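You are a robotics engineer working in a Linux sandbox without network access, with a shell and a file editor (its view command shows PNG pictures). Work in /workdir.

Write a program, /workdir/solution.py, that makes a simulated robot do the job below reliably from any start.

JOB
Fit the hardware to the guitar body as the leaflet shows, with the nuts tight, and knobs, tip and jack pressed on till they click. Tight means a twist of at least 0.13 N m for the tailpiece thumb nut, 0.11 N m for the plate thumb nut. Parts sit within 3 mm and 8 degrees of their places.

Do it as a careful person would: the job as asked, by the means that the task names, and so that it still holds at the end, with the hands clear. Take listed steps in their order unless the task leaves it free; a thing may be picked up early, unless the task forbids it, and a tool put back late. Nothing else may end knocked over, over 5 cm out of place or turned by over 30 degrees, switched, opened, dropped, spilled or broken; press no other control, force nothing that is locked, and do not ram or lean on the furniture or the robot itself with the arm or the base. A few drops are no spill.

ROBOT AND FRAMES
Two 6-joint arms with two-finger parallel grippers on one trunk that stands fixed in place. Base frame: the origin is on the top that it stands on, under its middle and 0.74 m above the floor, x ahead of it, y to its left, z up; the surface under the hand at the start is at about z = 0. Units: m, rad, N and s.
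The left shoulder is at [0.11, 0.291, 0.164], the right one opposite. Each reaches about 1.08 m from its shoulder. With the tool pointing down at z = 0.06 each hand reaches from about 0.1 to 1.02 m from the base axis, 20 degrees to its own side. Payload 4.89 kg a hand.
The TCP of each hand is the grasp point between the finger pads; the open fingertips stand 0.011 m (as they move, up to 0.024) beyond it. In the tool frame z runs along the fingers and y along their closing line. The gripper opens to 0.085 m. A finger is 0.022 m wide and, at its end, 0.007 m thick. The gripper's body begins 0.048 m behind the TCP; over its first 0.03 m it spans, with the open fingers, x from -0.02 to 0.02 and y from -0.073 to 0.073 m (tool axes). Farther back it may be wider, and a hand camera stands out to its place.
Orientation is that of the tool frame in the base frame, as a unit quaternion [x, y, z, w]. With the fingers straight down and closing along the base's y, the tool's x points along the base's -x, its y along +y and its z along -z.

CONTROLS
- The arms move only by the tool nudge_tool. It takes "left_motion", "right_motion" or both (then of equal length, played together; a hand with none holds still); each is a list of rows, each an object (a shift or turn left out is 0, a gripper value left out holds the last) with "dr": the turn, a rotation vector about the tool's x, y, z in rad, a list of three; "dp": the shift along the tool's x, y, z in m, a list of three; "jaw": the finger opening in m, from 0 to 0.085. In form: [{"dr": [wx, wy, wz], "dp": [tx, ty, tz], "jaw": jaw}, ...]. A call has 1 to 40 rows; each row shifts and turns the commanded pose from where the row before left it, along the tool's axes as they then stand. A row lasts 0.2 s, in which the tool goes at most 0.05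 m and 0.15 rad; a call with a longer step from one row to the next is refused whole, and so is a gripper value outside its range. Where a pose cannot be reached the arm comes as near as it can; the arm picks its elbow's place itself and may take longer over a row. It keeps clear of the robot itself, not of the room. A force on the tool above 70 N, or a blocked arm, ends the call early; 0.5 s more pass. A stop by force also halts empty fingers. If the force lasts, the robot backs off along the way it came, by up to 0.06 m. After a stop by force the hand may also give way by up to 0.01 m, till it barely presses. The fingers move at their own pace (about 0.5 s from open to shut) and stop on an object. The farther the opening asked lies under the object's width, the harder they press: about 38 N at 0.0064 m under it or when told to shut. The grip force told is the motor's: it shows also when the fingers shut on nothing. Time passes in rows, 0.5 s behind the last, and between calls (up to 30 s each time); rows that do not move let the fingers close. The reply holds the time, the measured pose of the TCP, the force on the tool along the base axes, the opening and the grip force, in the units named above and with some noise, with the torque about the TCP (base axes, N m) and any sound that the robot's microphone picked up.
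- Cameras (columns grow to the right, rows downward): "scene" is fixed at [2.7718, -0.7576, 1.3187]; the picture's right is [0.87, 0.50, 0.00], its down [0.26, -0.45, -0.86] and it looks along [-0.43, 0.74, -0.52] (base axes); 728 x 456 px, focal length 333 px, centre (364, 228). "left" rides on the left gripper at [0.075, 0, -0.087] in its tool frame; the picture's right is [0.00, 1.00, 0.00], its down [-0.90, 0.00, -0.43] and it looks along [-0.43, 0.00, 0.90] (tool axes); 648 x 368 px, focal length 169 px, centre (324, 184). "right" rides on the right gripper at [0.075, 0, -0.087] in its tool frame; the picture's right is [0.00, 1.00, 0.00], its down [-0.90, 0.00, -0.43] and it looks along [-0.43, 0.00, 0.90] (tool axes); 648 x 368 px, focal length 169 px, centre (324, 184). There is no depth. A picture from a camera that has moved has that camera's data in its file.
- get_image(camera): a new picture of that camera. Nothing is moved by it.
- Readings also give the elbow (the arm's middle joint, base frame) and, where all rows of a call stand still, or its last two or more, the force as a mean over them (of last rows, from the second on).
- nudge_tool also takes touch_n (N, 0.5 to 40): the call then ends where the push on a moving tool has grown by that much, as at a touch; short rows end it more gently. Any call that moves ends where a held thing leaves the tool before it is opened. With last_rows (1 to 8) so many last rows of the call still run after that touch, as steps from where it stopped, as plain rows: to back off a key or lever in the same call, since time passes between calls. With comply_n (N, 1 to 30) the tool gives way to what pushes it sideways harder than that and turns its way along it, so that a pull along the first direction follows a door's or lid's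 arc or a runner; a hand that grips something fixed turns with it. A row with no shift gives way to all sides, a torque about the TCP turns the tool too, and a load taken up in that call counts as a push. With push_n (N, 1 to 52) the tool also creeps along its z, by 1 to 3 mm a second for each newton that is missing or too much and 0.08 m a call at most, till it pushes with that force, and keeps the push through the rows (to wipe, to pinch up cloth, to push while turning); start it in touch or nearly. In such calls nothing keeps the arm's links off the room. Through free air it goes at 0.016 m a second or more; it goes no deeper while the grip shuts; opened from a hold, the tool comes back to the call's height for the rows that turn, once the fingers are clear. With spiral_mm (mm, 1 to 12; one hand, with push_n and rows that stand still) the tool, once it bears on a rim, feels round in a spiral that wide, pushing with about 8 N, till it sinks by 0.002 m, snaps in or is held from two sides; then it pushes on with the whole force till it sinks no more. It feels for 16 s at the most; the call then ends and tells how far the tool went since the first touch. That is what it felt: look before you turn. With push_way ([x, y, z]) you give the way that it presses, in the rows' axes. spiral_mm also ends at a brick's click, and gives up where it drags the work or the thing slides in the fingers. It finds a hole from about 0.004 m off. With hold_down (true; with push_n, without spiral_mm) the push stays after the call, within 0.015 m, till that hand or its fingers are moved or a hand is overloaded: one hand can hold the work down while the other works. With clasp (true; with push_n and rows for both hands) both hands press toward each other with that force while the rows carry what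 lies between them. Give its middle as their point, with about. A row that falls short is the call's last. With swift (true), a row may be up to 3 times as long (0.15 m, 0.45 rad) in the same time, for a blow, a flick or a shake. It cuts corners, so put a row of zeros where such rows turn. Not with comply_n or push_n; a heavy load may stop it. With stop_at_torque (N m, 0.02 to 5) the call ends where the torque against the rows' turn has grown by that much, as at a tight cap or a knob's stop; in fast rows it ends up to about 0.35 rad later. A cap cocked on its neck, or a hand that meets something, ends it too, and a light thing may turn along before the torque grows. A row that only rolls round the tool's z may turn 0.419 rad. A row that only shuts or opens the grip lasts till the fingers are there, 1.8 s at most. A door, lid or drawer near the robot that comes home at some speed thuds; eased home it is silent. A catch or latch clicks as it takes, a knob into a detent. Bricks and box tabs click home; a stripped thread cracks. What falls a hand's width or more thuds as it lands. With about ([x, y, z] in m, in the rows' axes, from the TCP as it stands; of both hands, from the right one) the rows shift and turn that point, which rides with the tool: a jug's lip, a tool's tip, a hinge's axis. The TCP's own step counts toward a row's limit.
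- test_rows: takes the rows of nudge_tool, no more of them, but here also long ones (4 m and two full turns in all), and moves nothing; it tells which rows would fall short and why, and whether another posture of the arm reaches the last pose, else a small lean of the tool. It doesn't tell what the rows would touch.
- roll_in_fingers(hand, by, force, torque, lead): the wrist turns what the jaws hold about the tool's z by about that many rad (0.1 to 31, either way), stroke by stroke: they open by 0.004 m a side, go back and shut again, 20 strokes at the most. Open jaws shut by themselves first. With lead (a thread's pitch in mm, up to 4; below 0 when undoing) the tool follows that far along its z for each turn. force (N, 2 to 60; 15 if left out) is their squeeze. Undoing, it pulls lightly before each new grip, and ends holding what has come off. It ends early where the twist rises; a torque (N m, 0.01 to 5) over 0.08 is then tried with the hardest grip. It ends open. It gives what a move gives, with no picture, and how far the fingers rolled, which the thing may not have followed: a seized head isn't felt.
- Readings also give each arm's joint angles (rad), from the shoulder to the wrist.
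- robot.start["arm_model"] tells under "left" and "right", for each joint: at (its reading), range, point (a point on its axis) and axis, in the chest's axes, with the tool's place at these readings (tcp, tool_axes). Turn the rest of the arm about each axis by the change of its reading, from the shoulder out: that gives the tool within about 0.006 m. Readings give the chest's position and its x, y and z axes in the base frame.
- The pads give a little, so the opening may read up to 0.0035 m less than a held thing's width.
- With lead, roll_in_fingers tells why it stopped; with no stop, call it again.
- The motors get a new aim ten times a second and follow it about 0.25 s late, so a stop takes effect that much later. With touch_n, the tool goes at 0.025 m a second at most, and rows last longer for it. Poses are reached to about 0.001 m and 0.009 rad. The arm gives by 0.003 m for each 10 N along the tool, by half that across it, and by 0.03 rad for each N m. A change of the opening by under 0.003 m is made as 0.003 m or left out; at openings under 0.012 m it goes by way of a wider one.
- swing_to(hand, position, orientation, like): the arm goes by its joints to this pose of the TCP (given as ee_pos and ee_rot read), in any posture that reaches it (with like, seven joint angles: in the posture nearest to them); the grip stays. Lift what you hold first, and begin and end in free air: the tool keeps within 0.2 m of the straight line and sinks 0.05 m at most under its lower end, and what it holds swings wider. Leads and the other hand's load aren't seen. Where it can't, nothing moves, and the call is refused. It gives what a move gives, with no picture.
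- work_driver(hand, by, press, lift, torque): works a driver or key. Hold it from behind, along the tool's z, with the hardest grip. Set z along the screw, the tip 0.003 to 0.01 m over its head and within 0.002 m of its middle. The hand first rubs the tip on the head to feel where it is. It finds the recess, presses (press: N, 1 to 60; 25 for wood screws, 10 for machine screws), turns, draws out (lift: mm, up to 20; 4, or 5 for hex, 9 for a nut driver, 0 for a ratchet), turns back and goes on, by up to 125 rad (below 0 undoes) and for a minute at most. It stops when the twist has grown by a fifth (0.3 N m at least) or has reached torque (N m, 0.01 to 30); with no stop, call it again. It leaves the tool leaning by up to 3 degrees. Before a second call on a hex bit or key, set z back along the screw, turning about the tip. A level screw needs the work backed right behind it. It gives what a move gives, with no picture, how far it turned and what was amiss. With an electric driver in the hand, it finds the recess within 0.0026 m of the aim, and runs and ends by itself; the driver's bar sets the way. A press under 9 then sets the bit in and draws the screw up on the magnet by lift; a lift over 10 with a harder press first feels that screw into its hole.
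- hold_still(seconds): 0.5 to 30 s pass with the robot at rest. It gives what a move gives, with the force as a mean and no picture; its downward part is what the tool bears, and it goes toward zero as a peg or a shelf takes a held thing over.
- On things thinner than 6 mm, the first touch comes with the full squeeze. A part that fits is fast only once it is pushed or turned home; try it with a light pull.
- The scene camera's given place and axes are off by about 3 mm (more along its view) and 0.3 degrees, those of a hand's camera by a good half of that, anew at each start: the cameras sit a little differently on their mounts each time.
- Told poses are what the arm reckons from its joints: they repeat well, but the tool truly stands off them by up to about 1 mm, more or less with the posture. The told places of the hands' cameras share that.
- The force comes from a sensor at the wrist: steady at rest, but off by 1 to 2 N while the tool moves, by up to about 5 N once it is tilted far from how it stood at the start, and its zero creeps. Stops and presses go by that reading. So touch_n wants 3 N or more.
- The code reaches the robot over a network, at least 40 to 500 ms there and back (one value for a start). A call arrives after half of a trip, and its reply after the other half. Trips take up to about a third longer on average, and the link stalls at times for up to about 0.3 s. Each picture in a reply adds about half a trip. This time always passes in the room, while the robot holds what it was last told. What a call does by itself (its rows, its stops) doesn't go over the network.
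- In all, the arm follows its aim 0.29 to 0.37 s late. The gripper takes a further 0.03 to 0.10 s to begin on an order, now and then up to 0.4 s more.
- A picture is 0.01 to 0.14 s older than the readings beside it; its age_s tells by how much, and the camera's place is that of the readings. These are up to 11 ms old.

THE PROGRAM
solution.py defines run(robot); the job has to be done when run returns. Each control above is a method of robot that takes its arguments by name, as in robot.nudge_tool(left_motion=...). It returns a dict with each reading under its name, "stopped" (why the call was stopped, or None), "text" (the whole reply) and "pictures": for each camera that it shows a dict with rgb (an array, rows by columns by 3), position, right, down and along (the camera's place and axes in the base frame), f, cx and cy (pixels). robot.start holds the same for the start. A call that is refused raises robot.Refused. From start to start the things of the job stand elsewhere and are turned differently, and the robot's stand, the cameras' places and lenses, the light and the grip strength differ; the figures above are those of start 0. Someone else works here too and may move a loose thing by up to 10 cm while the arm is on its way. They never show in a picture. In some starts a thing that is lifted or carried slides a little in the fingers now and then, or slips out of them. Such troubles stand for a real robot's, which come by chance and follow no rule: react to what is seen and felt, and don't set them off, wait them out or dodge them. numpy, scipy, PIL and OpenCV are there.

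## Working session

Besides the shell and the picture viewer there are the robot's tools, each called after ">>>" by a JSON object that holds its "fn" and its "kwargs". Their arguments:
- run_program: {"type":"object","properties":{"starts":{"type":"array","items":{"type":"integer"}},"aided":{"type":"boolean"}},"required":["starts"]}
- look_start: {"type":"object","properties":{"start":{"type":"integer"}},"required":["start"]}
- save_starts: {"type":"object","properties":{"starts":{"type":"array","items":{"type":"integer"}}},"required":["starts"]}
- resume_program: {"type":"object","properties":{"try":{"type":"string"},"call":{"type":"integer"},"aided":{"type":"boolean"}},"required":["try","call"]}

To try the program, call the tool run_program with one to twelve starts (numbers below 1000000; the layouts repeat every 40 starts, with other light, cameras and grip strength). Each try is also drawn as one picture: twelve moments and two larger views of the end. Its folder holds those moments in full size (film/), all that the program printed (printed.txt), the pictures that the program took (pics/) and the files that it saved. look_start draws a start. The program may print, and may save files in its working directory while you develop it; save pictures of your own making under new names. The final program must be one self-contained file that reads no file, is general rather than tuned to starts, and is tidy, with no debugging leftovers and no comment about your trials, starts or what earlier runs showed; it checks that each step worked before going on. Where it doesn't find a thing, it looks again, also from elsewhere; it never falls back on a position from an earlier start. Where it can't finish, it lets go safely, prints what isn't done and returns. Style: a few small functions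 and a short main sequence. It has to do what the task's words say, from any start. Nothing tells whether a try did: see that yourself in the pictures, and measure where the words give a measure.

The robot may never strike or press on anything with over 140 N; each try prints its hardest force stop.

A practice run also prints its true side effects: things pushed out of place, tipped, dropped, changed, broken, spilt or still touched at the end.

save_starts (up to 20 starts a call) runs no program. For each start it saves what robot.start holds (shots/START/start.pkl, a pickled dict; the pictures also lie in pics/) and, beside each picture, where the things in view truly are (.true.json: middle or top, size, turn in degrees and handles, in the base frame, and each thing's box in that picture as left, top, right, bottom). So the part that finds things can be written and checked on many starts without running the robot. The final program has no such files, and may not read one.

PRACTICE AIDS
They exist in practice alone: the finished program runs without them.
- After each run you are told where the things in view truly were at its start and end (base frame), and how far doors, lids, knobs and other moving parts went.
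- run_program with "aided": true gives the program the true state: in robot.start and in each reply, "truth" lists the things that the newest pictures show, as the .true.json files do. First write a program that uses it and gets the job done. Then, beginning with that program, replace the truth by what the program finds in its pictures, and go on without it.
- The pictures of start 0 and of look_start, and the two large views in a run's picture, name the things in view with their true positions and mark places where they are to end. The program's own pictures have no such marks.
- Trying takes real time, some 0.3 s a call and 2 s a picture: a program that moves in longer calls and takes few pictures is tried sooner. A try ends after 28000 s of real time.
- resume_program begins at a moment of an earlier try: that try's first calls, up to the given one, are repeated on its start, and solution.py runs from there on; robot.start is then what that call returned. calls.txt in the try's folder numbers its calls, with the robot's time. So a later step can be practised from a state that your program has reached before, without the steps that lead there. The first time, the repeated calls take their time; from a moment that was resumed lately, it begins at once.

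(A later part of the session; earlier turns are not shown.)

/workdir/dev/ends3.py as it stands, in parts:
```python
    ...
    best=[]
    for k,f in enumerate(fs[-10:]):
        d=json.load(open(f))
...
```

>>> {"fn": "run_program", "kwargs": {"starts": [93,96,98,101,161,85,65,71,76,118,79,94], "aided": false}}

```text
start 93: the program ran to its end; ended at 2781 s after 1017 calls; force stops 0; side effects: none; picture: runs/038_start93/film.png
truly, at the start (base frame, m): bare guitar body middle [0.627, 0.224, 0.034], turned 90.0 degrees; cream pickup middle [0.69, -0.219, 0.023], turned 165.0 degrees; pickup ring middle [0.581, -0.112, 0.013], turned 174.0 degrees; black pickup middle [0.672, -0.067, 0.023], turned 24.0 degrees; pickup ring middle [0.467, -0.066, 0.013], turned -59.0 degrees; guitar bridge middle [0.497, -0.214, 0.016], turned -101.0 degrees; tailpiece middle [0.783, -0.207, 0.016], turned -166.0 degrees; control plate middle [0.62, 0.508, 0.024], turned -180.0 degrees; tailpiece thumb nut middle [0.667, 0.643, 0.015], turned 75.0 degrees; tailpiece thumb nut middle [0.645, 0.605, 0.015], turned 132.0 degrees; barrel jack middle [0.466, 0.674, 0.011], turned -136.0 degrees; guitar knob middle [0.561, 0.554, 0.018], turned -23.0 degrees; guitar knob middle [0.715, 0.604, 0.018], turned -5.0 degrees; guitar knob middle [0.542, 0.601, 0.018], turned 161.0 degrees; green parts board middle [0.62, -0.125, 0.005], turned 90.0 degrees; green band t-shirt middle [0.461, -0.394, 0.046], its own corners (two of the hem, then the upper outer ends) [[0.363, -0.351, 0.002], [0.395, -0.37, 0.001], [0.365, -0.434, 0.03], [0.365, -0.419, 0.004]], the middle of its top edge [0.52, -0.415, 0.079], 13% lying open
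truly, at the end (base frame, m): bare guitar body middle [0.626, 0.221, 0.034], turned 91.0 degrees; cream pickup middle [0.627, 0.16, 0.042], turned 91.0 degrees; pickup ring middle [0.627, 0.244, 0.048], turned 91.0 degrees; black pickup middle [0.627, 0.245, 0.042], turned -89.0 degrees; pickup ring middle [0.627, 0.16, 0.048], turned -89.0 degrees; guitar bridge middle [0.625, 0.291, 0.059], turned -90.0 degrees; tailpiece middle [0.626, 0.341, 0.053], turned 91.0 degrees; control plate middle [0.528, 0.32, 0.048], turned 90.0 degrees; tailpiece thumb nut middle [0.666, 0.342, 0.065], turned 61.0 degrees; tailpiece thumb nut middle [0.584, 0.341, 0.065], turned 119.0 degrees; barrel jack middle [0.699, 0.397, 0.042], turned -67.0 degrees; plate thumb nut middle [0.527, 0.396, 0.051], turned -128.0 degrees; guitar knob middle [0.528, 0.332, 0.058], turned 68.0 degrees; guitar knob middle [0.528, 0.3, 0.058], turned 85.0 degrees; guitar knob middle [0.528, 0.364, 0.058], turned -108.0 degrees
Trying again: a part did not come up with the fingers.
All parts are fitted and checked.

start 96: the program ran to its end; ended at 2889 s after 1090 calls; force stops 0; side effects: none; picture: runs/038_start96/film.png
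truly, at the start (base frame, m): bare guitar body middle [0.622, 0.228, 0.034], turned 89.0 degrees; cream pickup middle [0.797, -0.074, 0.021], turned -155.0 degrees; pickup ring middle [0.588, -0.091, 0.013], turned 180.0 degrees; black pickup middle [0.676, -0.092, 0.023], turned 180.0 degrees; pickup ring middle [0.465, -0.06, 0.013], turned 76.0 degrees; guitar bridge middle [0.704, -0.23, 0.015], turned -33.0 degrees; tailpiece middle [0.621, -0.215, 0.016], turned -147.0 degrees; control plate middle [0.62, 0.508, 0.024], turned 180.0 degrees; bridge collar middle [0.685, 0.621, 0.013], turned -77.0 degrees; bridge collar middle [0.778, 0.614, 0.013], turned -155.0 degrees; tailpiece thumb nut middle [0.7, 0.572, 0.015], turned 90.0 degrees; tailpiece thumb nut middle [0.772, 0.527, 0.015], turned -6.0 degrees; barrel jack middle [0.476, 0.633, 0.02], turned 150.0 degrees; plate thumb nut middle [0.718, 0.619, 0.014], turned -168.0 degrees; plate thumb nut middle [0.623, 0.597, 0.014], turned -78.0 degrees; guitar knob middle [0.615, 0.557, 0.018], turned -38.0 degrees
truly, at the end (base frame, m): bare guitar body middle [0.621, 0.227, 0.034], turned 89.0 degrees; cream pickup middle [0.62, 0.165, 0.042], turned 90.0 degrees; pickup ring middle [0.62, 0.165, 0.048], turned 90.0 degrees; black pickup middle [0.621, 0.251, 0.042], turned 89.0 degrees; pickup ring middle [0.621, 0.25, 0.048], turned 89.0 degrees; guitar bridge middle [0.621, 0.297, 0.059], turned -90.0 degrees; tailpiece middle [0.621, 0.347, 0.053], turned 89.0 degrees; control plate middle [0.524, 0.329, 0.048], turned 89.0 degrees; tailpiece thumb nut middle [0.663, 0.347, 0.065], turned 78.0 degrees; tailpiece thumb nut middle [0.581, 0.348, 0.065], turned -19.0 degrees; plate thumb nut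 middle [0.524, 0.253, 0.051], turned -85.0 degrees; guitar knob middle [0.524, 0.309, 0.058], turned 52.0 degrees; guitar knob middle [0.524, 0.341, 0.058], turned -69.0 degrees; guitar knob middle [0.525, 0.373, 0.058], turned -14.0 degrees
Trying again: a place is out of reach of the right arm.
All parts are fitted and checked.

start 98: the program ran to its end; ended at 2662 s after 879 calls; force stops 0; side effects: none; picture: runs/038_start98/film.png
truly, at the start (base frame, m): bare guitar body middle [0.574, 0.222, 0.034], turned 88.0 degrees; cream pickup middle [0.531, -0.204, 0.023], turned -20.0 degrees; pickup ring middle [0.534, -0.089, 0.013], turned 180.0 degrees; black pickup middle [0.622, -0.089, 0.023], turned 180.0 degrees; pickup ring middle [0.448, -0.089, 0.013], turned 180.0 degrees; guitar bridge middle [0.625, -0.175, 0.016], turned -67.0 degrees; tailpiece middle [0.422, -0.211, 0.016], turned 30.0 degrees; control plate middle [0.57, 0.508, 0.024], turned 180.0 degrees; bridge collar middle [0.673, 0.652, 0.013], turned 103.0 degrees; bridge collar middle [0.698, 0.507, 0.013], turned -179.0 degrees; tailpiece thumb nut middle [0.703, 0.61, 0.015], turned -146.0 degrees; tailpiece thumb nut middle [0.628, 0.637, 0.015], turned -2.0 degrees; barrel jack middle [0.416, 0.598, 0.02], turned 76.0 degrees; plate thumb nut middle [0.699, 0.57, 0.014], turned -102.0 degrees; plate thumb nut middle [0.597, 0.63, 0.014], turned 90.0 degrees; guitar knob middle [0.544, 0.572, 0.018], turned 90.0 degrees
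truly, at the end (base frame, m): bare guitar body middle [0.573, 0.22, 0.034], turned 89.0 degrees; cream pickup middle [0.571, 0.159, 0.042], turned -92.0 degrees; pickup ring middle [0.57, 0.159, 0.048], turned 89.0 degrees; black pickup middle [0.573, 0.244, 0.042], turned 89.0 degrees; pickup ring middle [0.572, 0.243, 0.048], turned 89.0 degrees; guitar bridge middle [0.574, 0.29, 0.059], turned -91.0 degrees; tailpiece middle [0.576, 0.341, 0.053], turned -91.0 degrees; control plate middle [0.478, 0.323, 0.048], turned 89.0 degrees; tailpiece thumb nut middle [0.617, 0.34, 0.065], turned 133.0 degrees; tailpiece thumb nut middle [0.535, 0.342, 0.065], turned -11.0 degrees; barrel jack middle [0.652, 0.394, 0.042], turned 65.0 degrees; guitar knob middle [0.479, 0.367, 0.058], turned 179.0 degrees; guitar knob middle [0.478, 0.335, 0.058], turned 4.0 degrees; guitar knob middle [0.477, 0.303, 0.058], turned -41.0 degrees
All parts are fitted and checked.

start 101: the program ran to its end; ended at 2717 s after 884 calls; force stops 0; side effects: none; picture: runs/038_start101/film.png
truly, at the start (base frame, m): bare guitar body middle [0.568, 0.17, 0.034], turned 90.0 degrees; cream pickup middle [0.748, -0.244, 0.021], turned -156.0 degrees; pickup ring middle [0.534, -0.139, 0.013], turned 180.0 degrees; black pickup middle [0.622, -0.139, 0.023], turned 180.0 degrees; pickup ring middle [0.366, -0.139, 0.009], turned 72.0 degrees; guitar bridge middle [0.71, -0.123, 0.016], turned -43.0 degrees; tailpiece middle [0.479, -0.28, 0.013], turned -59.0 degrees; control plate middle [0.57, 0.458, 0.024], turned 180.0 degrees; tailpiece thumb nut middle [0.665, 0.526, 0.015], turned 101.0 degrees; tailpiece thumb nut middle [0.67, 0.584, 0.015],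 turned 177.0 degrees; barrel jack middle [0.435, 0.582, 0.02], turned -125.0 degrees; plate thumb nut middle [0.699, 0.487, 0.014], turned -41.0 degrees; plate thumb nut middle [0.637, 0.568, 0.014], turned -149.0 degrees; guitar knob middle [0.544, 0.522, 0.018], turned 90.0 degrees; guitar knob middle [0.533, 0.596, 0.018], turned -41.0 degrees; guitar knob middle [0.615, 0.531, 0.018], turned -111.0 degrees
truly, at the end (base frame, m): bare guitar body middle [0.565, 0.169, 0.034], turned 91.0 degrees; cream pickup middle [0.565, 0.109, 0.042], turned 91.0 degrees; pickup ring middle [0.565, 0.108, 0.048], turned 91.0 degrees; black pickup middle [0.564, 0.194, 0.042], turned 91.0 degrees; pickup ring middle [0.565, 0.193, 0.048], turned 91.0 degrees; guitar bridge middle [0.563, 0.24, 0.059], turned -89.0 degrees; tailpiece middle [0.562, 0.29, 0.053], turned -89.0 degrees; control plate middle [0.466, 0.269, 0.048], turned 91.0 degrees; tailpiece thumb nut middle [0.521, 0.29, 0.065], turned 106.0 degrees; tailpiece thumb nut middle [0.603, 0.291, 0.065], turned 176.0 degrees; barrel jack middle [0.636, 0.347, 0.042], turned -111.0 degrees; guitar knob middle [0.466, 0.281, 0.058], turned 5.0 degrees; guitar knob middle [0.467, 0.249, 0.058], turned -20.0 degrees; green band t-shirt middle [0.412, -0.446, 0.044], its own corners (two of the hem, then the upper outer ends) [[0.312, -0.401, 0.002], [0.345, -0.42, 0.001], [0.315, -0.484, 0.031], [0.315, -0.469, 0.003]], the middle of its top edge [0.476, -0.47, 0.073], 13% lying open
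Trying again: the fingers did not close on a part.
All parts are fitted and checked.

start 161: the program ran to its end; ended at 2938 s after 1121 calls; force stops 0; side effects: none; picture: runs/038_start161/film.png
truly, at the start (base frame, m): bare guitar body middle [0.602, 0.179, 0.034], turned 91.0 degrees; cream pickup middle [0.72, -0.282, 0.021], turned 166.0 degrees; pickup ring middle [0.583, -0.143, 0.013], turned -179.0 degrees; black pickup middle [0.67, -0.121, 0.023], turned 20.0 degrees; pickup ring middle [0.497, -0.145, 0.013], turned -179.0 degrees; guitar bridge middle [0.785, -0.26, 0.016], turned 19.0 degrees; tailpiece middle [0.529, -0.218, 0.016], turned 91.0 degrees; control plate middle [0.62, 0.458, 0.024], turned 180.0 degrees; barrel jack middle [0.647, 0.658, 0.011], turned 38.0 degrees; guitar knob middle [0.594, 0.522, 0.018], turned 90.0 degrees; guitar knob middle [0.598, 0.564, 0.018], turned -168.0 degrees; guitar knob middle [0.541, 0.522, 0.018], turned 90.0 degrees; green parts board middle [0.62, -0.178, 0.005], turned 91.0 degrees; green band t-shirt middle [0.461, -0.444, 0.046], its own corners (two of the hem, then the upper outer ends) [[0.363, -0.401, 0.002], [0.395, -0.42, 0.001], [0.365, -0.484, 0.03], [0.365, -0.469, 0.004]], the middle of its top edge [0.52, -0.465, 0.079], 13% lying open; blue jack plug middle [0.324, 0.546, 0.016], turned 178.0 degrees; blue jack plug middle [0.29, 0.546, 0.016], turned 1.0 degrees
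truly, at the end (base frame, m): bare guitar body middle [0.593, 0.183, 0.034], turned 92.0 degrees; cream pickup middle [0.596, 0.121, 0.042], turned 92.0 degrees; pickup ring middle [0.596, 0.12, 0.048], turned 92.0 degrees; black pickup middle [0.592, 0.207, 0.042], turned -88.0 degrees; pickup ring middle [0.593, 0.206, 0.048], turned 92.0 degrees; guitar bridge middle [0.59, 0.254, 0.059], turned -88.0 degrees; tailpiece middle [0.588, 0.304, 0.053], turned 93.0 degrees; control plate middle [0.493, 0.281, 0.048], turned 92.0 degrees; tailpiece thumb nut middle [0.548, 0.302, 0.065], turned 19.0 degrees; tailpiece thumb nut middle [0.63, 0.305, 0.065], turned 85.0 degrees; barrel jack middle [0.662, 0.361, 0.042], turned -111.0 degrees; guitar knob middle [0.493, 0.261, 0.058], turned -178.0 degrees; guitar knob middle [0.492, 0.293, 0.058], turned -74.0 degrees; green band t-shirt middle [0.461, -0.444, 0.046], its own corners (two of the hem, then the upper outer ends) [[0.363, -0.401, 0.002], [0.395, -0.42, 0.001], [0.365, -0.484, 0.03], [0.365, -0.469, 0.004]], the middle of its top edge [0.52, -0.465, 0.079], 13% lying open
Trying again: the fingers did not close on a part.
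Trying again: the plate thumb nut does not take the thread.
All parts are fitted and checked.

start 85: the program ran to its end; ended at 2733 s after 1008 calls; force stops 0; side effects: none; picture: runs/038_start85/film.png
truly, at the start (base frame, m): bare guitar body middle [0.568, 0.32, 0.034], turned 90.0 degrees; cream pickup middle [0.71, 0.044, 0.023], turned -100.0 degrees; pickup ring middle [0.546, 0.021, 0.013], turned 26.0 degrees; black pickup middle [0.622, 0.011, 0.023], turned 180.0 degrees; pickup ring middle [0.408, 0.021, 0.013], turned 11.0 degrees; guitar bridge middle [0.743, -0.137, 0.007], turned -59.0 degrees; tailpiece middle [0.407, -0.097, 0.016], turned -147.0 degrees; control plate middle [0.57, 0.608, 0.024], turned 180.0 degrees; bridge collar middle [0.64, 0.681, 0.013], turned 158.0 degrees; bridge collar middle [0.724, 0.748, 0.013], turned -162.0 degrees; tailpiece thumb nut middle [0.587, 0.706, 0.015], turned 165.0 degrees; tailpiece thumb nut middle [0.696, 0.608, 0.015], turned 52.0 degrees; barrel jack middle [0.612, 0.822, 0.009], turned -54.0 degrees; plate thumb nut middle [0.597, 0.672, 0.014], turned 90.0 degrees; plate thumb nut middle [0.526, 0.679, 0.014], turned 62.0 degrees; guitar knob middle [0.668, 0.745, 0.018], turned 94.0 degrees
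truly, at the end (base frame, m): bare guitar body middle [0.568, 0.322, 0.034], turned 90.0 degrees; cream pickup middle [0.568, 0.261, 0.042], turned -90.0 degrees; pickup ring middle [0.568, 0.345, 0.048], turned -90.0 degrees; black pickup middle [0.568, 0.346, 0.042], turned 90.0 degrees; pickup ring middle [0.567, 0.262, 0.048], turned -90.0 degrees; guitar bridge middle [0.568, 0.393, 0.059], turned 90.0 degrees; tailpiece middle [0.568, 0.443, 0.053], turned 90.0 degrees; control plate middle [0.471, 0.424, 0.048], turned 89.0 degrees; tailpiece thumb nut middle [0.609, 0.443, 0.065], turned 43.0 degrees; plate thumb nut middle [0.471, 0.499, 0.051], turned 83.0 degrees; guitar knob middle [0.471, 0.468, 0.058], turned -174.0 degrees; guitar knob middle [0.471, 0.404, 0.058], turned 179.0 degrees
truly, parts that move: brown mailer front wall turns from 90 (shut) to 0 (open) degrees: 0 at the start, 0 to 0 on the way, 0 at the end; brown mailer right front ear turns from 90 (shut) to 0 (open) degrees: -0 at the start, -0 to -0 on the way, -0 at the end; brown mailer left front ear turns from 90 (shut) to 0 (open) degrees: -0 at the start, -0 to -0 on the way, -0 at the end
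Trying again: the fingers did not close on a part.
All parts are fitted and checked.

start 65: the program ran to its end; ended at 2977 s after 1050 calls; force stops 0; side effects: none; picture: runs/038_start65/film.png
truly, at the start (base frame, m): bare guitar body middle [0.571, 0.326, 0.034], turned 92.0 degrees; cream pickup middle [0.739, -0.068, 0.022], turned 36.0 degrees; pickup ring middle [0.534, -0.008, 0.013], turned 179.0 degrees; black pickup middle [0.622, -0.009, 0.023], turned 179.0 degrees; pickup ring middle [0.393, 0.006, 0.011], turned -101.0 degrees; guitar bridge middle [0.4, -0.125, 0.016], turned 86.0 degrees; tailpiece middle [0.411, -0.079, 0.016], turned 86.0 degrees; control plate middle [0.57, 0.608, 0.024], turned 180.0 degrees; tailpiece thumb nut middle [0.65, 0.73, 0.015], turned 90.0 degrees; barrel jack middle [0.723, 0.602, 0.02], turned -150.0 degrees; plate thumb nut middle [0.59, 0.684, 0.014], turned 64.0 degrees; plate thumb nut middle [0.597, 0.73, 0.014], turned 90.0 degrees; guitar knob middle [0.544, 0.672, 0.018], turned 90.0 degrees; guitar knob middle [0.491, 0.672, 0.018], turned 90.0 degrees; switch tip middle [0.496, 0.706, 0.015], turned -108.0 degrees; guitar leaflet middle [0.267, 0.319, 0.133], turned 91.0 degrees
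truly, at the end (base frame, m): bare guitar body middle [0.57, 0.326, 0.034], turned 92.0 degrees; cream pickup middle [0.571, 0.265, 0.042], turned -88.0 degrees; pickup ring middle [0.568, 0.349, 0.048], turned 92.0 degrees; black pickup middle [0.569, 0.35, 0.042], turned 92.0 degrees; pickup ring middle [0.571, 0.265, 0.048], turned -88.0 degrees; guitar bridge middle [0.566, 0.397, 0.059], turned -88.0 degrees; tailpiece middle [0.564, 0.447, 0.053], turned 92.0 degrees; control plate middle [0.468, 0.422, 0.048], turned 92.0 degrees; tailpiece thumb nut middle [0.524, 0.445, 0.065], turned 171.0 degrees; tailpiece thumb nut middle [0.606, 0.448, 0.065], turned 82.0 degrees; barrel jack middle [0.638, 0.504, 0.042], turned -155.0 degrees; guitar knob middle [0.466, 0.466, 0.058], turned -178.0 degrees; guitar knob middle [0.469, 0.402, 0.058], turned -70.0 degrees; guitar knob middle [0.468, 0.434, 0.058], turned -177.0 degrees
Trying again: the fingers did not close on a part.
Trying again: the fingers did not close on a part.
Trying again: a part did not come up with the fingers.
Trying again: the fingers did not close on a part.
All parts are fitted and checked.

start 71: the program ran to its end; ended at 2686 s after 1070 calls; force stops 0; side effects: none; picture: runs/038_start71/film.png
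truly, at the start (base frame, m): bare guitar body middle [0.618, 0.17, 0.034], turned 90.0 degrees; cream pickup middle [0.784, -0.169, 0.023], turned -90.0 degrees; pickup ring middle [0.584, -0.139, 0.013], turned -180.0 degrees; black pickup middle [0.672, -0.091, 0.023], turned -88.0 degrees; pickup ring middle [0.446, -0.126, 0.011], turned -169.0 degrees; guitar bridge middle [0.727, -0.25, 0.016], turned 131.0 degrees; tailpiece middle [0.646, -0.248, 0.016], turned 0.0 degrees; control plate middle [0.62, 0.458, 0.024], turned -180.0 degrees; tailpiece thumb nut middle [0.688, 0.503, 0.015], turned -144.0 degrees; tailpiece thumb nut middle [0.714, 0.544, 0.015], turned -96.0 degrees; barrel jack middle [0.785, 0.367, 0.01], turned -130.0 degrees; plate thumb nut middle [0.635, 0.535, 0.014], turned 151.0 degrees; plate thumb nut middle [0.647, 0.58, 0.014], turned 90.0 degrees; guitar knob middle [0.775, 0.568, 0.018], turned -75.0 degrees; guitar knob middle [0.585, 0.596, 0.018], turned 168.0 degrees; guitar knob middle [0.736, 0.473, 0.018], turned 49.0 degrees
truly, at the end (base frame, m): bare guitar body middle [0.616, 0.168, 0.034], turned 90.0 degrees; cream pickup middle [0.615, 0.108, 0.042], turned -90.0 degrees; pickup ring middle [0.617, 0.192, 0.048], turned 90.0 degrees; black pickup middle [0.616, 0.192, 0.042], turned -90.0 degrees; pickup ring middle [0.614, 0.109, 0.048], turned 90.0 degrees; guitar bridge middle [0.617, 0.239, 0.059], turned 90.0 degrees; tailpiece middle [0.617, 0.289, 0.053], turned -90.0 degrees; control plate middle [0.519, 0.27, 0.048], turned 89.0 degrees; tailpiece thumb nut middle [0.575, 0.289, 0.065], turned -180.0 degrees; tailpiece thumb nut middle [0.657, 0.289, 0.065], turned -95.0 degrees; barrel jack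 middle [0.692, 0.344, 0.042], turned 22.0 degrees; plate thumb nut middle [0.519, 0.194, 0.051], turned 169.0 degrees; guitar knob middle [0.519, 0.314, 0.058], turned 17.0 degrees; guitar knob middle [0.519, 0.282, 0.058], turned -58.0 degrees; guitar knob middle [0.519, 0.25, 0.058], turned 139.0 degrees; green band t-shirt middle [0.461, -0.444, 0.046], its own corners (two of the hem, then the upper outer ends) [[0.363, -0.401, 0.002], [0.395, -0.42, 0.001], [0.365, -0.484, 0.03], [0.365, -0.469, 0.004]], the middle of its top edge [0.52, -0.465, 0.079], 13% lying open
Trying again: the pickup ring did not go onto its seat.
Trying again: a part slipped from the fingers.
All parts are fitted and checked.

start 76: the program ran to its end; ended at 2776 s after 984 calls; force stops 0; side effects: none; picture: runs/038_start76/film.png
truly, at the start (base frame, m): bare guitar body middle [0.587, 0.27, 0.034], turned 89.0 degrees; cream pickup middle [0.718, -0.074, 0.023], turned 135.0 degrees; pickup ring middle [0.54, -0.04, 0.013], turned 179.0 degrees; black pickup middle [0.628, -0.041, 0.023], turned 179.0 degrees; pickup ring middle [0.423, -0.042, 0.013], turned 113.0 degrees; guitar bridge middle [0.504, -0.182, 0.007], turned -86.0 degrees; tailpiece middle [0.504, -0.138, 0.016], turned 89.0 degrees; control plate middle [0.57, 0.558, 0.024], turned 180.0 degrees; bridge collar middle [0.606, 0.632, 0.013], turned 174.0 degrees; bridge collar middle [0.662, 0.677, 0.013], turned 164.0 degrees; tailpiece thumb nut middle [0.66, 0.63, 0.015], turned 20.0 degrees; tailpiece thumb nut middle [0.699, 0.556, 0.015], turned 31.0 degrees; barrel jack middle [0.618, 0.737, 0.009], turned -1.0 degrees; plate thumb nut middle [0.542, 0.607, 0.014], turned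 -126.0 degrees; plate thumb nut middle [0.597, 0.68, 0.014], turned 90.0 degrees; guitar knob middle [0.509, 0.68, 0.018], turned 8.0 degrees
truly, at the end (base frame, m): bare guitar body middle [0.584, 0.268, 0.034], turned 90.0 degrees; cream pickup middle [0.583, 0.206, 0.042], turned 89.0 degrees; pickup ring middle [0.586, 0.291, 0.048], turned 90.0 degrees; black pickup middle [0.585, 0.292, 0.042], turned 90.0 degrees; pickup ring middle [0.583, 0.207, 0.048], turned 89.0 degrees; guitar bridge middle [0.585, 0.339, 0.059], turned -91.0 degrees; tailpiece middle [0.586, 0.388, 0.053], turned 90.0 degrees; control plate middle [0.488, 0.37, 0.048], turned 89.0 degrees; tailpiece thumb nut middle [0.544, 0.389, 0.065], turned 9.0 degrees; tailpiece thumb nut middle [0.626, 0.388, 0.065], turned 10.0 degrees; barrel jack middle [0.661, 0.443, 0.042], turned -111.0 degrees; guitar knob middle [0.489, 0.414, 0.058], turned 103.0 degrees; guitar knob middle [0.488, 0.35, 0.058], turned 111.0 degrees; guitar knob middle [0.489, 0.382, 0.058], turned -71.0 degrees
Trying again: the fingers did not close on a part.
Trying again: the fingers did not close on a part.
All parts are fitted and checked.

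start 118: the program ran to its end; ended at 3334 s after 1162 calls; force stops 0; side effects: none; picture: runs/038_start118/film.png
truly, at the start (base frame, m): bare guitar body middle [0.617, 0.327, 0.034], turned 91.0 degrees; cream pickup middle [0.778, -0.037, 0.023], turned 25.0 degrees; pickup ring middle [0.584, 0.011, 0.013], turned -180.0 degrees; black pickup middle [0.672, 0.011, 0.023], turned 180.0 degrees; pickup ring middle [0.328, 0.06, 0.004], turned -45.0 degrees; guitar bridge middle [0.676, -0.105, 0.016], turned 140.0 degrees; tailpiece middle [0.55, -0.088, 0.016], turned 90.0 degrees; control plate middle [0.62, 0.608, 0.024], turned 180.0 degrees; tailpiece thumb nut middle [0.778, 0.713, 0.015], turned -41.0 degrees; tailpiece thumb nut middle [0.556, 0.748, 0.015], turned 131.0 degrees; guitar knob middle [0.742, 0.664, 0.018], turned 145.0 degrees; guitar leaflet middle [0.281, 0.352, 0.133], turned 93.0 degrees; green band t-shirt middle [0.461, -0.294, 0.046], its own corners (two of the hem, then the upper outer ends) [[0.363, -0.251, 0.002], [0.395, -0.27, 0.001], [0.365, -0.334, 0.03], [0.365, -0.319, 0.004]], the middle of its top edge [0.52, -0.315, 0.079], 13% lying open; orange jack plug middle [0.364, 0.696, 0.016], turned 0.0 degrees; blue jack plug middle [0.324, 0.696, 0.016], turned 178.0 degrees; orange jack plug middle [0.398, 0.696, 0.016], turned 1.0 degrees
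truly, at the end (base frame, m): bare guitar body middle [0.611, 0.328, 0.034], turned 93.0 degrees; cream pickup middle [0.615, 0.268, 0.042], turned -87.0 degrees; pickup ring middle [0.609, 0.351, 0.048], turned 93.0 degrees; black pickup middle [0.61, 0.352, 0.042], turned 93.0 degrees; pickup ring middle [0.615, 0.268, 0.048], turned 93.0 degrees; guitar bridge middle [0.607, 0.399, 0.059], turned 93.0 degrees; tailpiece middle [0.604, 0.449, 0.053], turned 93.0 degrees; control plate middle [0.508, 0.424, 0.048], turned 93.0 degrees; tailpiece thumb nut middle [0.564, 0.447, 0.065], turned -45.0 degrees; tailpiece thumb nut middle [0.645, 0.451, 0.065], turned 61.0 degrees; barrel jack middle [0.676, 0.508, 0.042], turned 24.0 degrees; plate thumb nut middle [0.505, 0.5, 0.051], turned -124.0 degrees; guitar knob middle [0.508, 0.436, 0.058], turned 19.0 degrees; guitar knob middle [0.509, 0.404, 0.058], turned -118.0 degrees; guitar knob middle [0.506, 0.468, 0.058], turned -177.0 degrees
truly, parts that move: brown mailer right outer wall turns from 90 (shut) to 0 (open) degrees: 0 at the start, 0 to 0 on the way, 0 at the end; brown mailer right inner wall turns from 90 (shut) to 0 (open) degrees: 0 at the start, 0 to 0 on the way, 0 at the end; brown mailer front wall turns from 90 (shut) to 0 (open) degrees: 0 at the start, 0 to 0 on the way, 0 at the end; brown mailer left front ear turns from 90 (shut) to 0 (open) degrees: -0 at the start, -0 to -0 on the way, -0 at the end; brown mailer left outer wall turns from 90 (shut) to 0 (open) degrees: 0 at the start, 0 to 0 on the way, 0 at the end; brown mailer left inner wall turns from 90 (shut) to 0 (open) degrees: 0 at the start, 0 to 0 on the way, 0 at the end
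Trying again: the black pickup did not go onto its seat.
Trying again: the fingers did not close on a part.
All parts are fitted and checked.

start 79: the program ran to its end; ended at 2887 s after 1017 calls; force stops 0; side effects: none; picture: runs/038_start79/film.png
truly, at the start (base frame, m): bare guitar body middle [0.569, 0.277, 0.034], turned 91.0 degrees; cream pickup middle [0.733, -0.018, 0.023], turned -91.0 degrees; pickup ring middle [0.534, -0.039, 0.013], turned 180.0 degrees; black pickup middle [0.605, -0.03, 0.023], turned 18.0 degrees; pickup ring middle [0.395, -0.028, 0.012], turned 108.0 degrees; guitar bridge middle [0.715, -0.167, 0.016], turned -88.0 degrees; tailpiece middle [0.409, -0.128, 0.016], turned 40.0 degrees; control plate middle [0.57, 0.558, 0.024], turned -180.0 degrees; bridge collar middle [0.721, 0.59, 0.013], turned -154.0 degrees; bridge collar middle [0.684, 0.69, 0.013], turned 177.0 degrees; tailpiece thumb nut middle [0.65, 0.622, 0.015], turned 90.0 degrees; tailpiece thumb nut middle [0.581, 0.655, 0.015], turned -165.0 degrees; barrel jack middle [0.413, 0.733, 0.009], turned -1.0 degrees; plate thumb nut middle [0.67, 0.659, 0.014], turned 168.0 degrees; plate thumb nut middle [0.615, 0.689, 0.014], turned 66.0 degrees; guitar knob middle [0.725, 0.669, 0.018], turned 95.0 degrees
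truly, at the end (base frame, m): bare guitar body middle [0.567, 0.276, 0.034], turned 91.0 degrees; cream pickup middle [0.569, 0.215, 0.042], turned -89.0 degrees; pickup ring middle [0.566, 0.3, 0.048], turned 91.0 degrees; black pickup middle [0.566, 0.301, 0.042], turned -89.0 degrees; pickup ring middle [0.57, 0.214, 0.048], turned -89.0 degrees; guitar bridge middle [0.565, 0.347, 0.059], turned 91.0 degrees; tailpiece middle [0.566, 0.397, 0.053], turned -89.0 degrees; control plate middle [0.468, 0.375, 0.048], turned 91.0 degrees; tailpiece thumb nut middle [0.524, 0.397, 0.065], turned 80.0 degrees; tailpiece thumb nut middle [0.606, 0.398, 0.065], turned -168.0 degrees; barrel jack middle [0.639, 0.454, 0.042], turned 114.0 degrees; plate thumb nut middle [0.467, 0.452, 0.051], turned 145.0 degrees; guitar knob middle [0.468, 0.387, 0.058], turned -171.0 degrees; guitar knob middle [0.469, 0.355, 0.058], turned -179.0 degrees; guitar knob middle [0.468, 0.419, 0.058], turned 2.0 degrees
Trying again: a part slipped from the fingers.
All parts are fitted and checked.

start 94: the program ran to its end; ended at 3162 s after 981 calls; force stops 0; side effects: none; picture: runs/038_start94/film.png
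truly, at the start (base frame, m): bare guitar body middle [0.609, 0.267, 0.034], turned 90.0 degrees; cream pickup middle [0.749, -0.055, 0.023], turned 177.0 degrees; pickup ring middle [0.583, -0.047, 0.013], turned 177.0 degrees; black pickup middle [0.671, -0.051, 0.023], turned 177.0 degrees; pickup ring middle [0.498, -0.042, 0.013], turned 177.0 degrees; guitar bridge middle [0.719, -0.127, 0.016], turned -93.0 degrees; tailpiece middle [0.584, -0.157, 0.016], turned -42.0 degrees; control plate middle [0.605, 0.557, 0.024], turned -162.0 degrees; tailpiece thumb nut middle [0.703, 0.626, 0.015], turned 92.0 degrees; tailpiece thumb nut middle [0.753, 0.626, 0.015], turned -50.0 degrees; barrel jack middle [0.775, 0.534, 0.02], turned 124.0 degrees; plate thumb nut middle [0.587, 0.655, 0.014], turned -23.0 degrees; guitar knob middle [0.597, 0.621, 0.018], turned 92.0 degrees; guitar knob middle [0.583, 0.703, 0.018], turned 152.0 degrees; guitar knob middle [0.544, 0.619, 0.018], turned 92.0 degrees; switch tip middle [0.542, 0.677, 0.018], turned 92.0 degrees
truly, at the end (base frame, m): bare guitar body middle [0.609, 0.241, 0.034], turned 91.0 degrees; cream pickup middle [0.611, 0.181, 0.042], turned 91.0 degrees; pickup ring middle [0.611, 0.182, 0.048], turned 91.0 degrees; black pickup middle [0.609, 0.266, 0.042], turned 91.0 degrees; pickup ring middle [0.609, 0.265, 0.048], turned 91.0 degrees; guitar bridge middle [0.609, 0.313, 0.059], turned -89.0 degrees; tailpiece middle [0.608, 0.363, 0.053], turned -89.0 degrees; control plate middle [0.511, 0.341, 0.048], turned 91.0 degrees; tailpiece thumb nut middle [0.648, 0.363, 0.065], turned 82.0 degrees; tailpiece thumb nut middle [0.566, 0.361, 0.065], turned -83.0 degrees; barrel jack middle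 [0.681, 0.419, 0.042], turned 159.0 degrees; plate thumb nut middle [0.509, 0.416, 0.051], turned 7.0 degrees; guitar knob middle [0.512, 0.321, 0.058], turned -112.0 degrees; guitar knob middle [0.51, 0.385, 0.058], turned 154.0 degrees; guitar knob middle [0.511, 0.353, 0.058], turned -177.0 degrees
Trying again: the fingers did not close on a part.
Trying again: a part slipped from the fingers.
Trying again: the fingers did not close on a part.
Trying again: a part slipped from the fingers.
All parts are fitted and checked.
```

```bash
cd /workdir && cd dev && python3 - <<'EOF'
N={'B':'bare guitar body','c':'cream pickup','r':'pickup ring','k':'black pickup','b':'guitar bridge','t':'tailpiece','p':'control plate','n':'tailpiece thumb nut','j':'barrel jack','m':'plate thumb nut','o':'guitar knob'}
D='''93 B 626 221 34 91;c 627 160 42 91;r 627 244 48 91;k 627 245 42 -89;r 627 160 48 -89;b 625 291 59 -90;t 626 341 53 91;p 528 320 48 90;n 666 342 65 61;n 584 341 65 119;j 699 397 42 -67;m 527 396 51 -128;o 528 332 58 68;o 528 300 58 85;o 528 364 58 -108
96 B 621 227 34 89;c 620 165 42 90;r 620 165 48 90;k 621 251 42 89;r 621 250 48 89;b 621 297 59 -90;t 621 347 53 89;p 524 329 48 89;n 663 347 65 78;n 581 348 65 -19;m 524 253 51 -85;o 524 309 58 52;o 524 341 58 -69;o 525 373 58 -14
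98 B 573 220 34 89;c 571 159 42 -92;r 570 159 48 89;k 573 244 42 89;r 572 243 48 89;b 574 290 59 -91;t 576 341 53 -91;p 478 323 48 89;n 617 340 65 133;n 535 342 65 -11;j 652 394 42 65;o 479 367 58 179;o 478 335 58 4;o 477 303 58 -41
101 B 565 169 34 91;c 565 109 42 91;r 565 108 48 91;k 564 194 42 91;r 565 193 48 91;b 563 240 59 -89;t 562 290 53 -89;p 466 269 48 91;n 521 290 65 106;n 603 291 65 176;j 636 347 42 -111;o 466 281 58 5;o 467 249 58 -20
161 B 593 183 34 92;c 596 121 42 92;r 596 120 48 92;k 592 207 42 -88;r 593 206 48 92;b 590 254 59 -88;t 588 304 53 93;p 493 281 48 92;n 548 302 65 19;n 630 305 65 85;j 662 361 42 -111;o 493 261 58 -178;o 492 293 58 -74
85 B 568 322 34 90;c 568 261 42 -90;r 568 345 48 -90;k 568 346 42 90;r 567 262 48 -90;b 568 393 59 90;t 568 443 53 90;p 471 424 48 89;n 609 443 65 43;m 471 499 51 83;o 471 468 58 -174;o 471 404 58 179
65 B 570 326 34 92;c 571 265 42 -88;r 568 349 48 92;k 569 350 42 92;r 571 265 48 -88;b 566 397 59 -88;t 564 447 53 92;p 468 422 48 92;n 524 445 65 171;n 606 448 65 82;j 638 504 42 -155;o 466 466 58 -178;o 469 402 58 -70;o 468 434 58 -177
71 B 616 168 34 90;c 615 108 42 -90;r 617 192 48 90;k 616 192 42 -90;r 614 109 48 90;b 617 239 59 90;t 617 289 53 -90;p 519 270 48 89;n 575 289 65 -180;n 657 289 65 -95;j 692 344 42 22;m 519 194 51 169;o 519 314 58 17;o 519 282 58 -58;o 519 250 58 139
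76 B 584 268 34 90;c 583 206 42 89;r 586 291 48 90;k 585 292 42 90;r 583 207 48 89;b 585 339 59 -91;t 586 388 53 90;p 488 370 48 89;n 544 389 65 9;n 626 388 65 10;j 661 443 42 -111;o 489 414 58 103;o 488 350 58 111;o 489 382 58 -71
118 B 611 328 34 93;c 615 268 42 -87;r 609 351 48 93;k 610 352 42 93;r 615 268 48 93;b 607 399 59 93;t 604 449 53 93;p 508 424 48 93;n 564 447 65 -45;n 645 451 65 61;j 676 508 42 24;m 505 500 51 -124;o 508 436 58 19;o 509 404 58 -118;o 506 468 58 -177
79 B 567 276 34 91;c 569 215 42 -89;r 566 300 48 91;k 566 301 42 -89;r 570 214 48 -89;b 565 347 59 91;t 566 397 53 -89;p 468 375 48 91;n 524 397 65 80;n 606 398 65 -168;j 639 454 42 114;m 467 452 51 145;o 468 387 58 -171;o 469 355 58 -179;o 468 419 58 2
94 B 609 241 34 91;c 611 181 42 91;r 611 182 48 91;k 609 266 42 91;r 609 265 48 91;b 609 313 59 -89;t 608 363 53 -89;p 511 341 48 91;n 648 363 65 82;n 566 361 65 -83;j 681 419 42 159;m 509 416 51 7;o 512 321 58 -112;o 510 385 58 154;o 511 353 58 -177'''
with open('ends/038.txt','w') as f:
    for l in D.splitlines():
        st,r=l.split(' ',1)
        f.write(st+': '+'; '.join(f"{N[k]} middle [{int(x)/1e3}, {int(y)/1e3}, {int(z)/1e3}], turned {a}.0 degrees" for k,x,y,z,a in (t.split() for t in r.split(';')))+'\n')
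EOF
python3 ends.py 038; sed -i 's/fs\[-10:\]/fs[-1:]/' ends3.py; python3 ends3.py 038; cd ..; cmp solution.py final_036.py && cmp solution.py runs/038_start94/solution.py && echo same; cat runs/03[68]_start*/printed.txt | sort | uniq -c; grep -l slipped runs/03[68]_start*/printed.txt | wc -l
```

```text
93 14 parts listed; worst place 2.2 mm, worst turn 1 deg
96 13 parts listed; worst place 2.2 mm, worst turn 1 deg
98 13 parts listed; worst place 2.1 mm, worst turn 1 deg
101 12 parts listed; worst place 1.8 mm, worst turn 0 deg
161 12 parts listed; worst place 1.8 mm, worst turn 1 deg
85 11 parts listed; worst place 1.8 mm, worst turn 1 deg
65 13 parts listed; worst place 2.3 mm, worst turn 0 deg
71 14 parts listed; worst place 3.2 mm, worst turn 1 deg
76 13 parts listed; worst place 2.5 mm, worst turn 1 deg
118 14 parts listed; worst place 1.6 mm, worst turn 0 deg
79 14 parts listed; worst place 2.0 mm, worst turn 0 deg
94 14 parts listed; worst place 2.7 mm, worst turn 0 deg
same
     24 All parts are fitted and checked.
      5 Trying again: a part did not come up with the fingers.
     15 Trying again: a part slipped from the fingers.
      1 Trying again: a place is out of reach of the right arm.
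      1 Trying again: the barrel jack did not go onto its seat.
      1 Trying again: the black pickup did not go onto its seat.
      3 Trying again: the control plate is no longer where it was seen.
     21 Trying again: the fingers did not close on a part.
      1 Trying again: the pickup ring did not go onto its seat.
      1 Trying again: the plate thumb nut does not take the thread.
9
```

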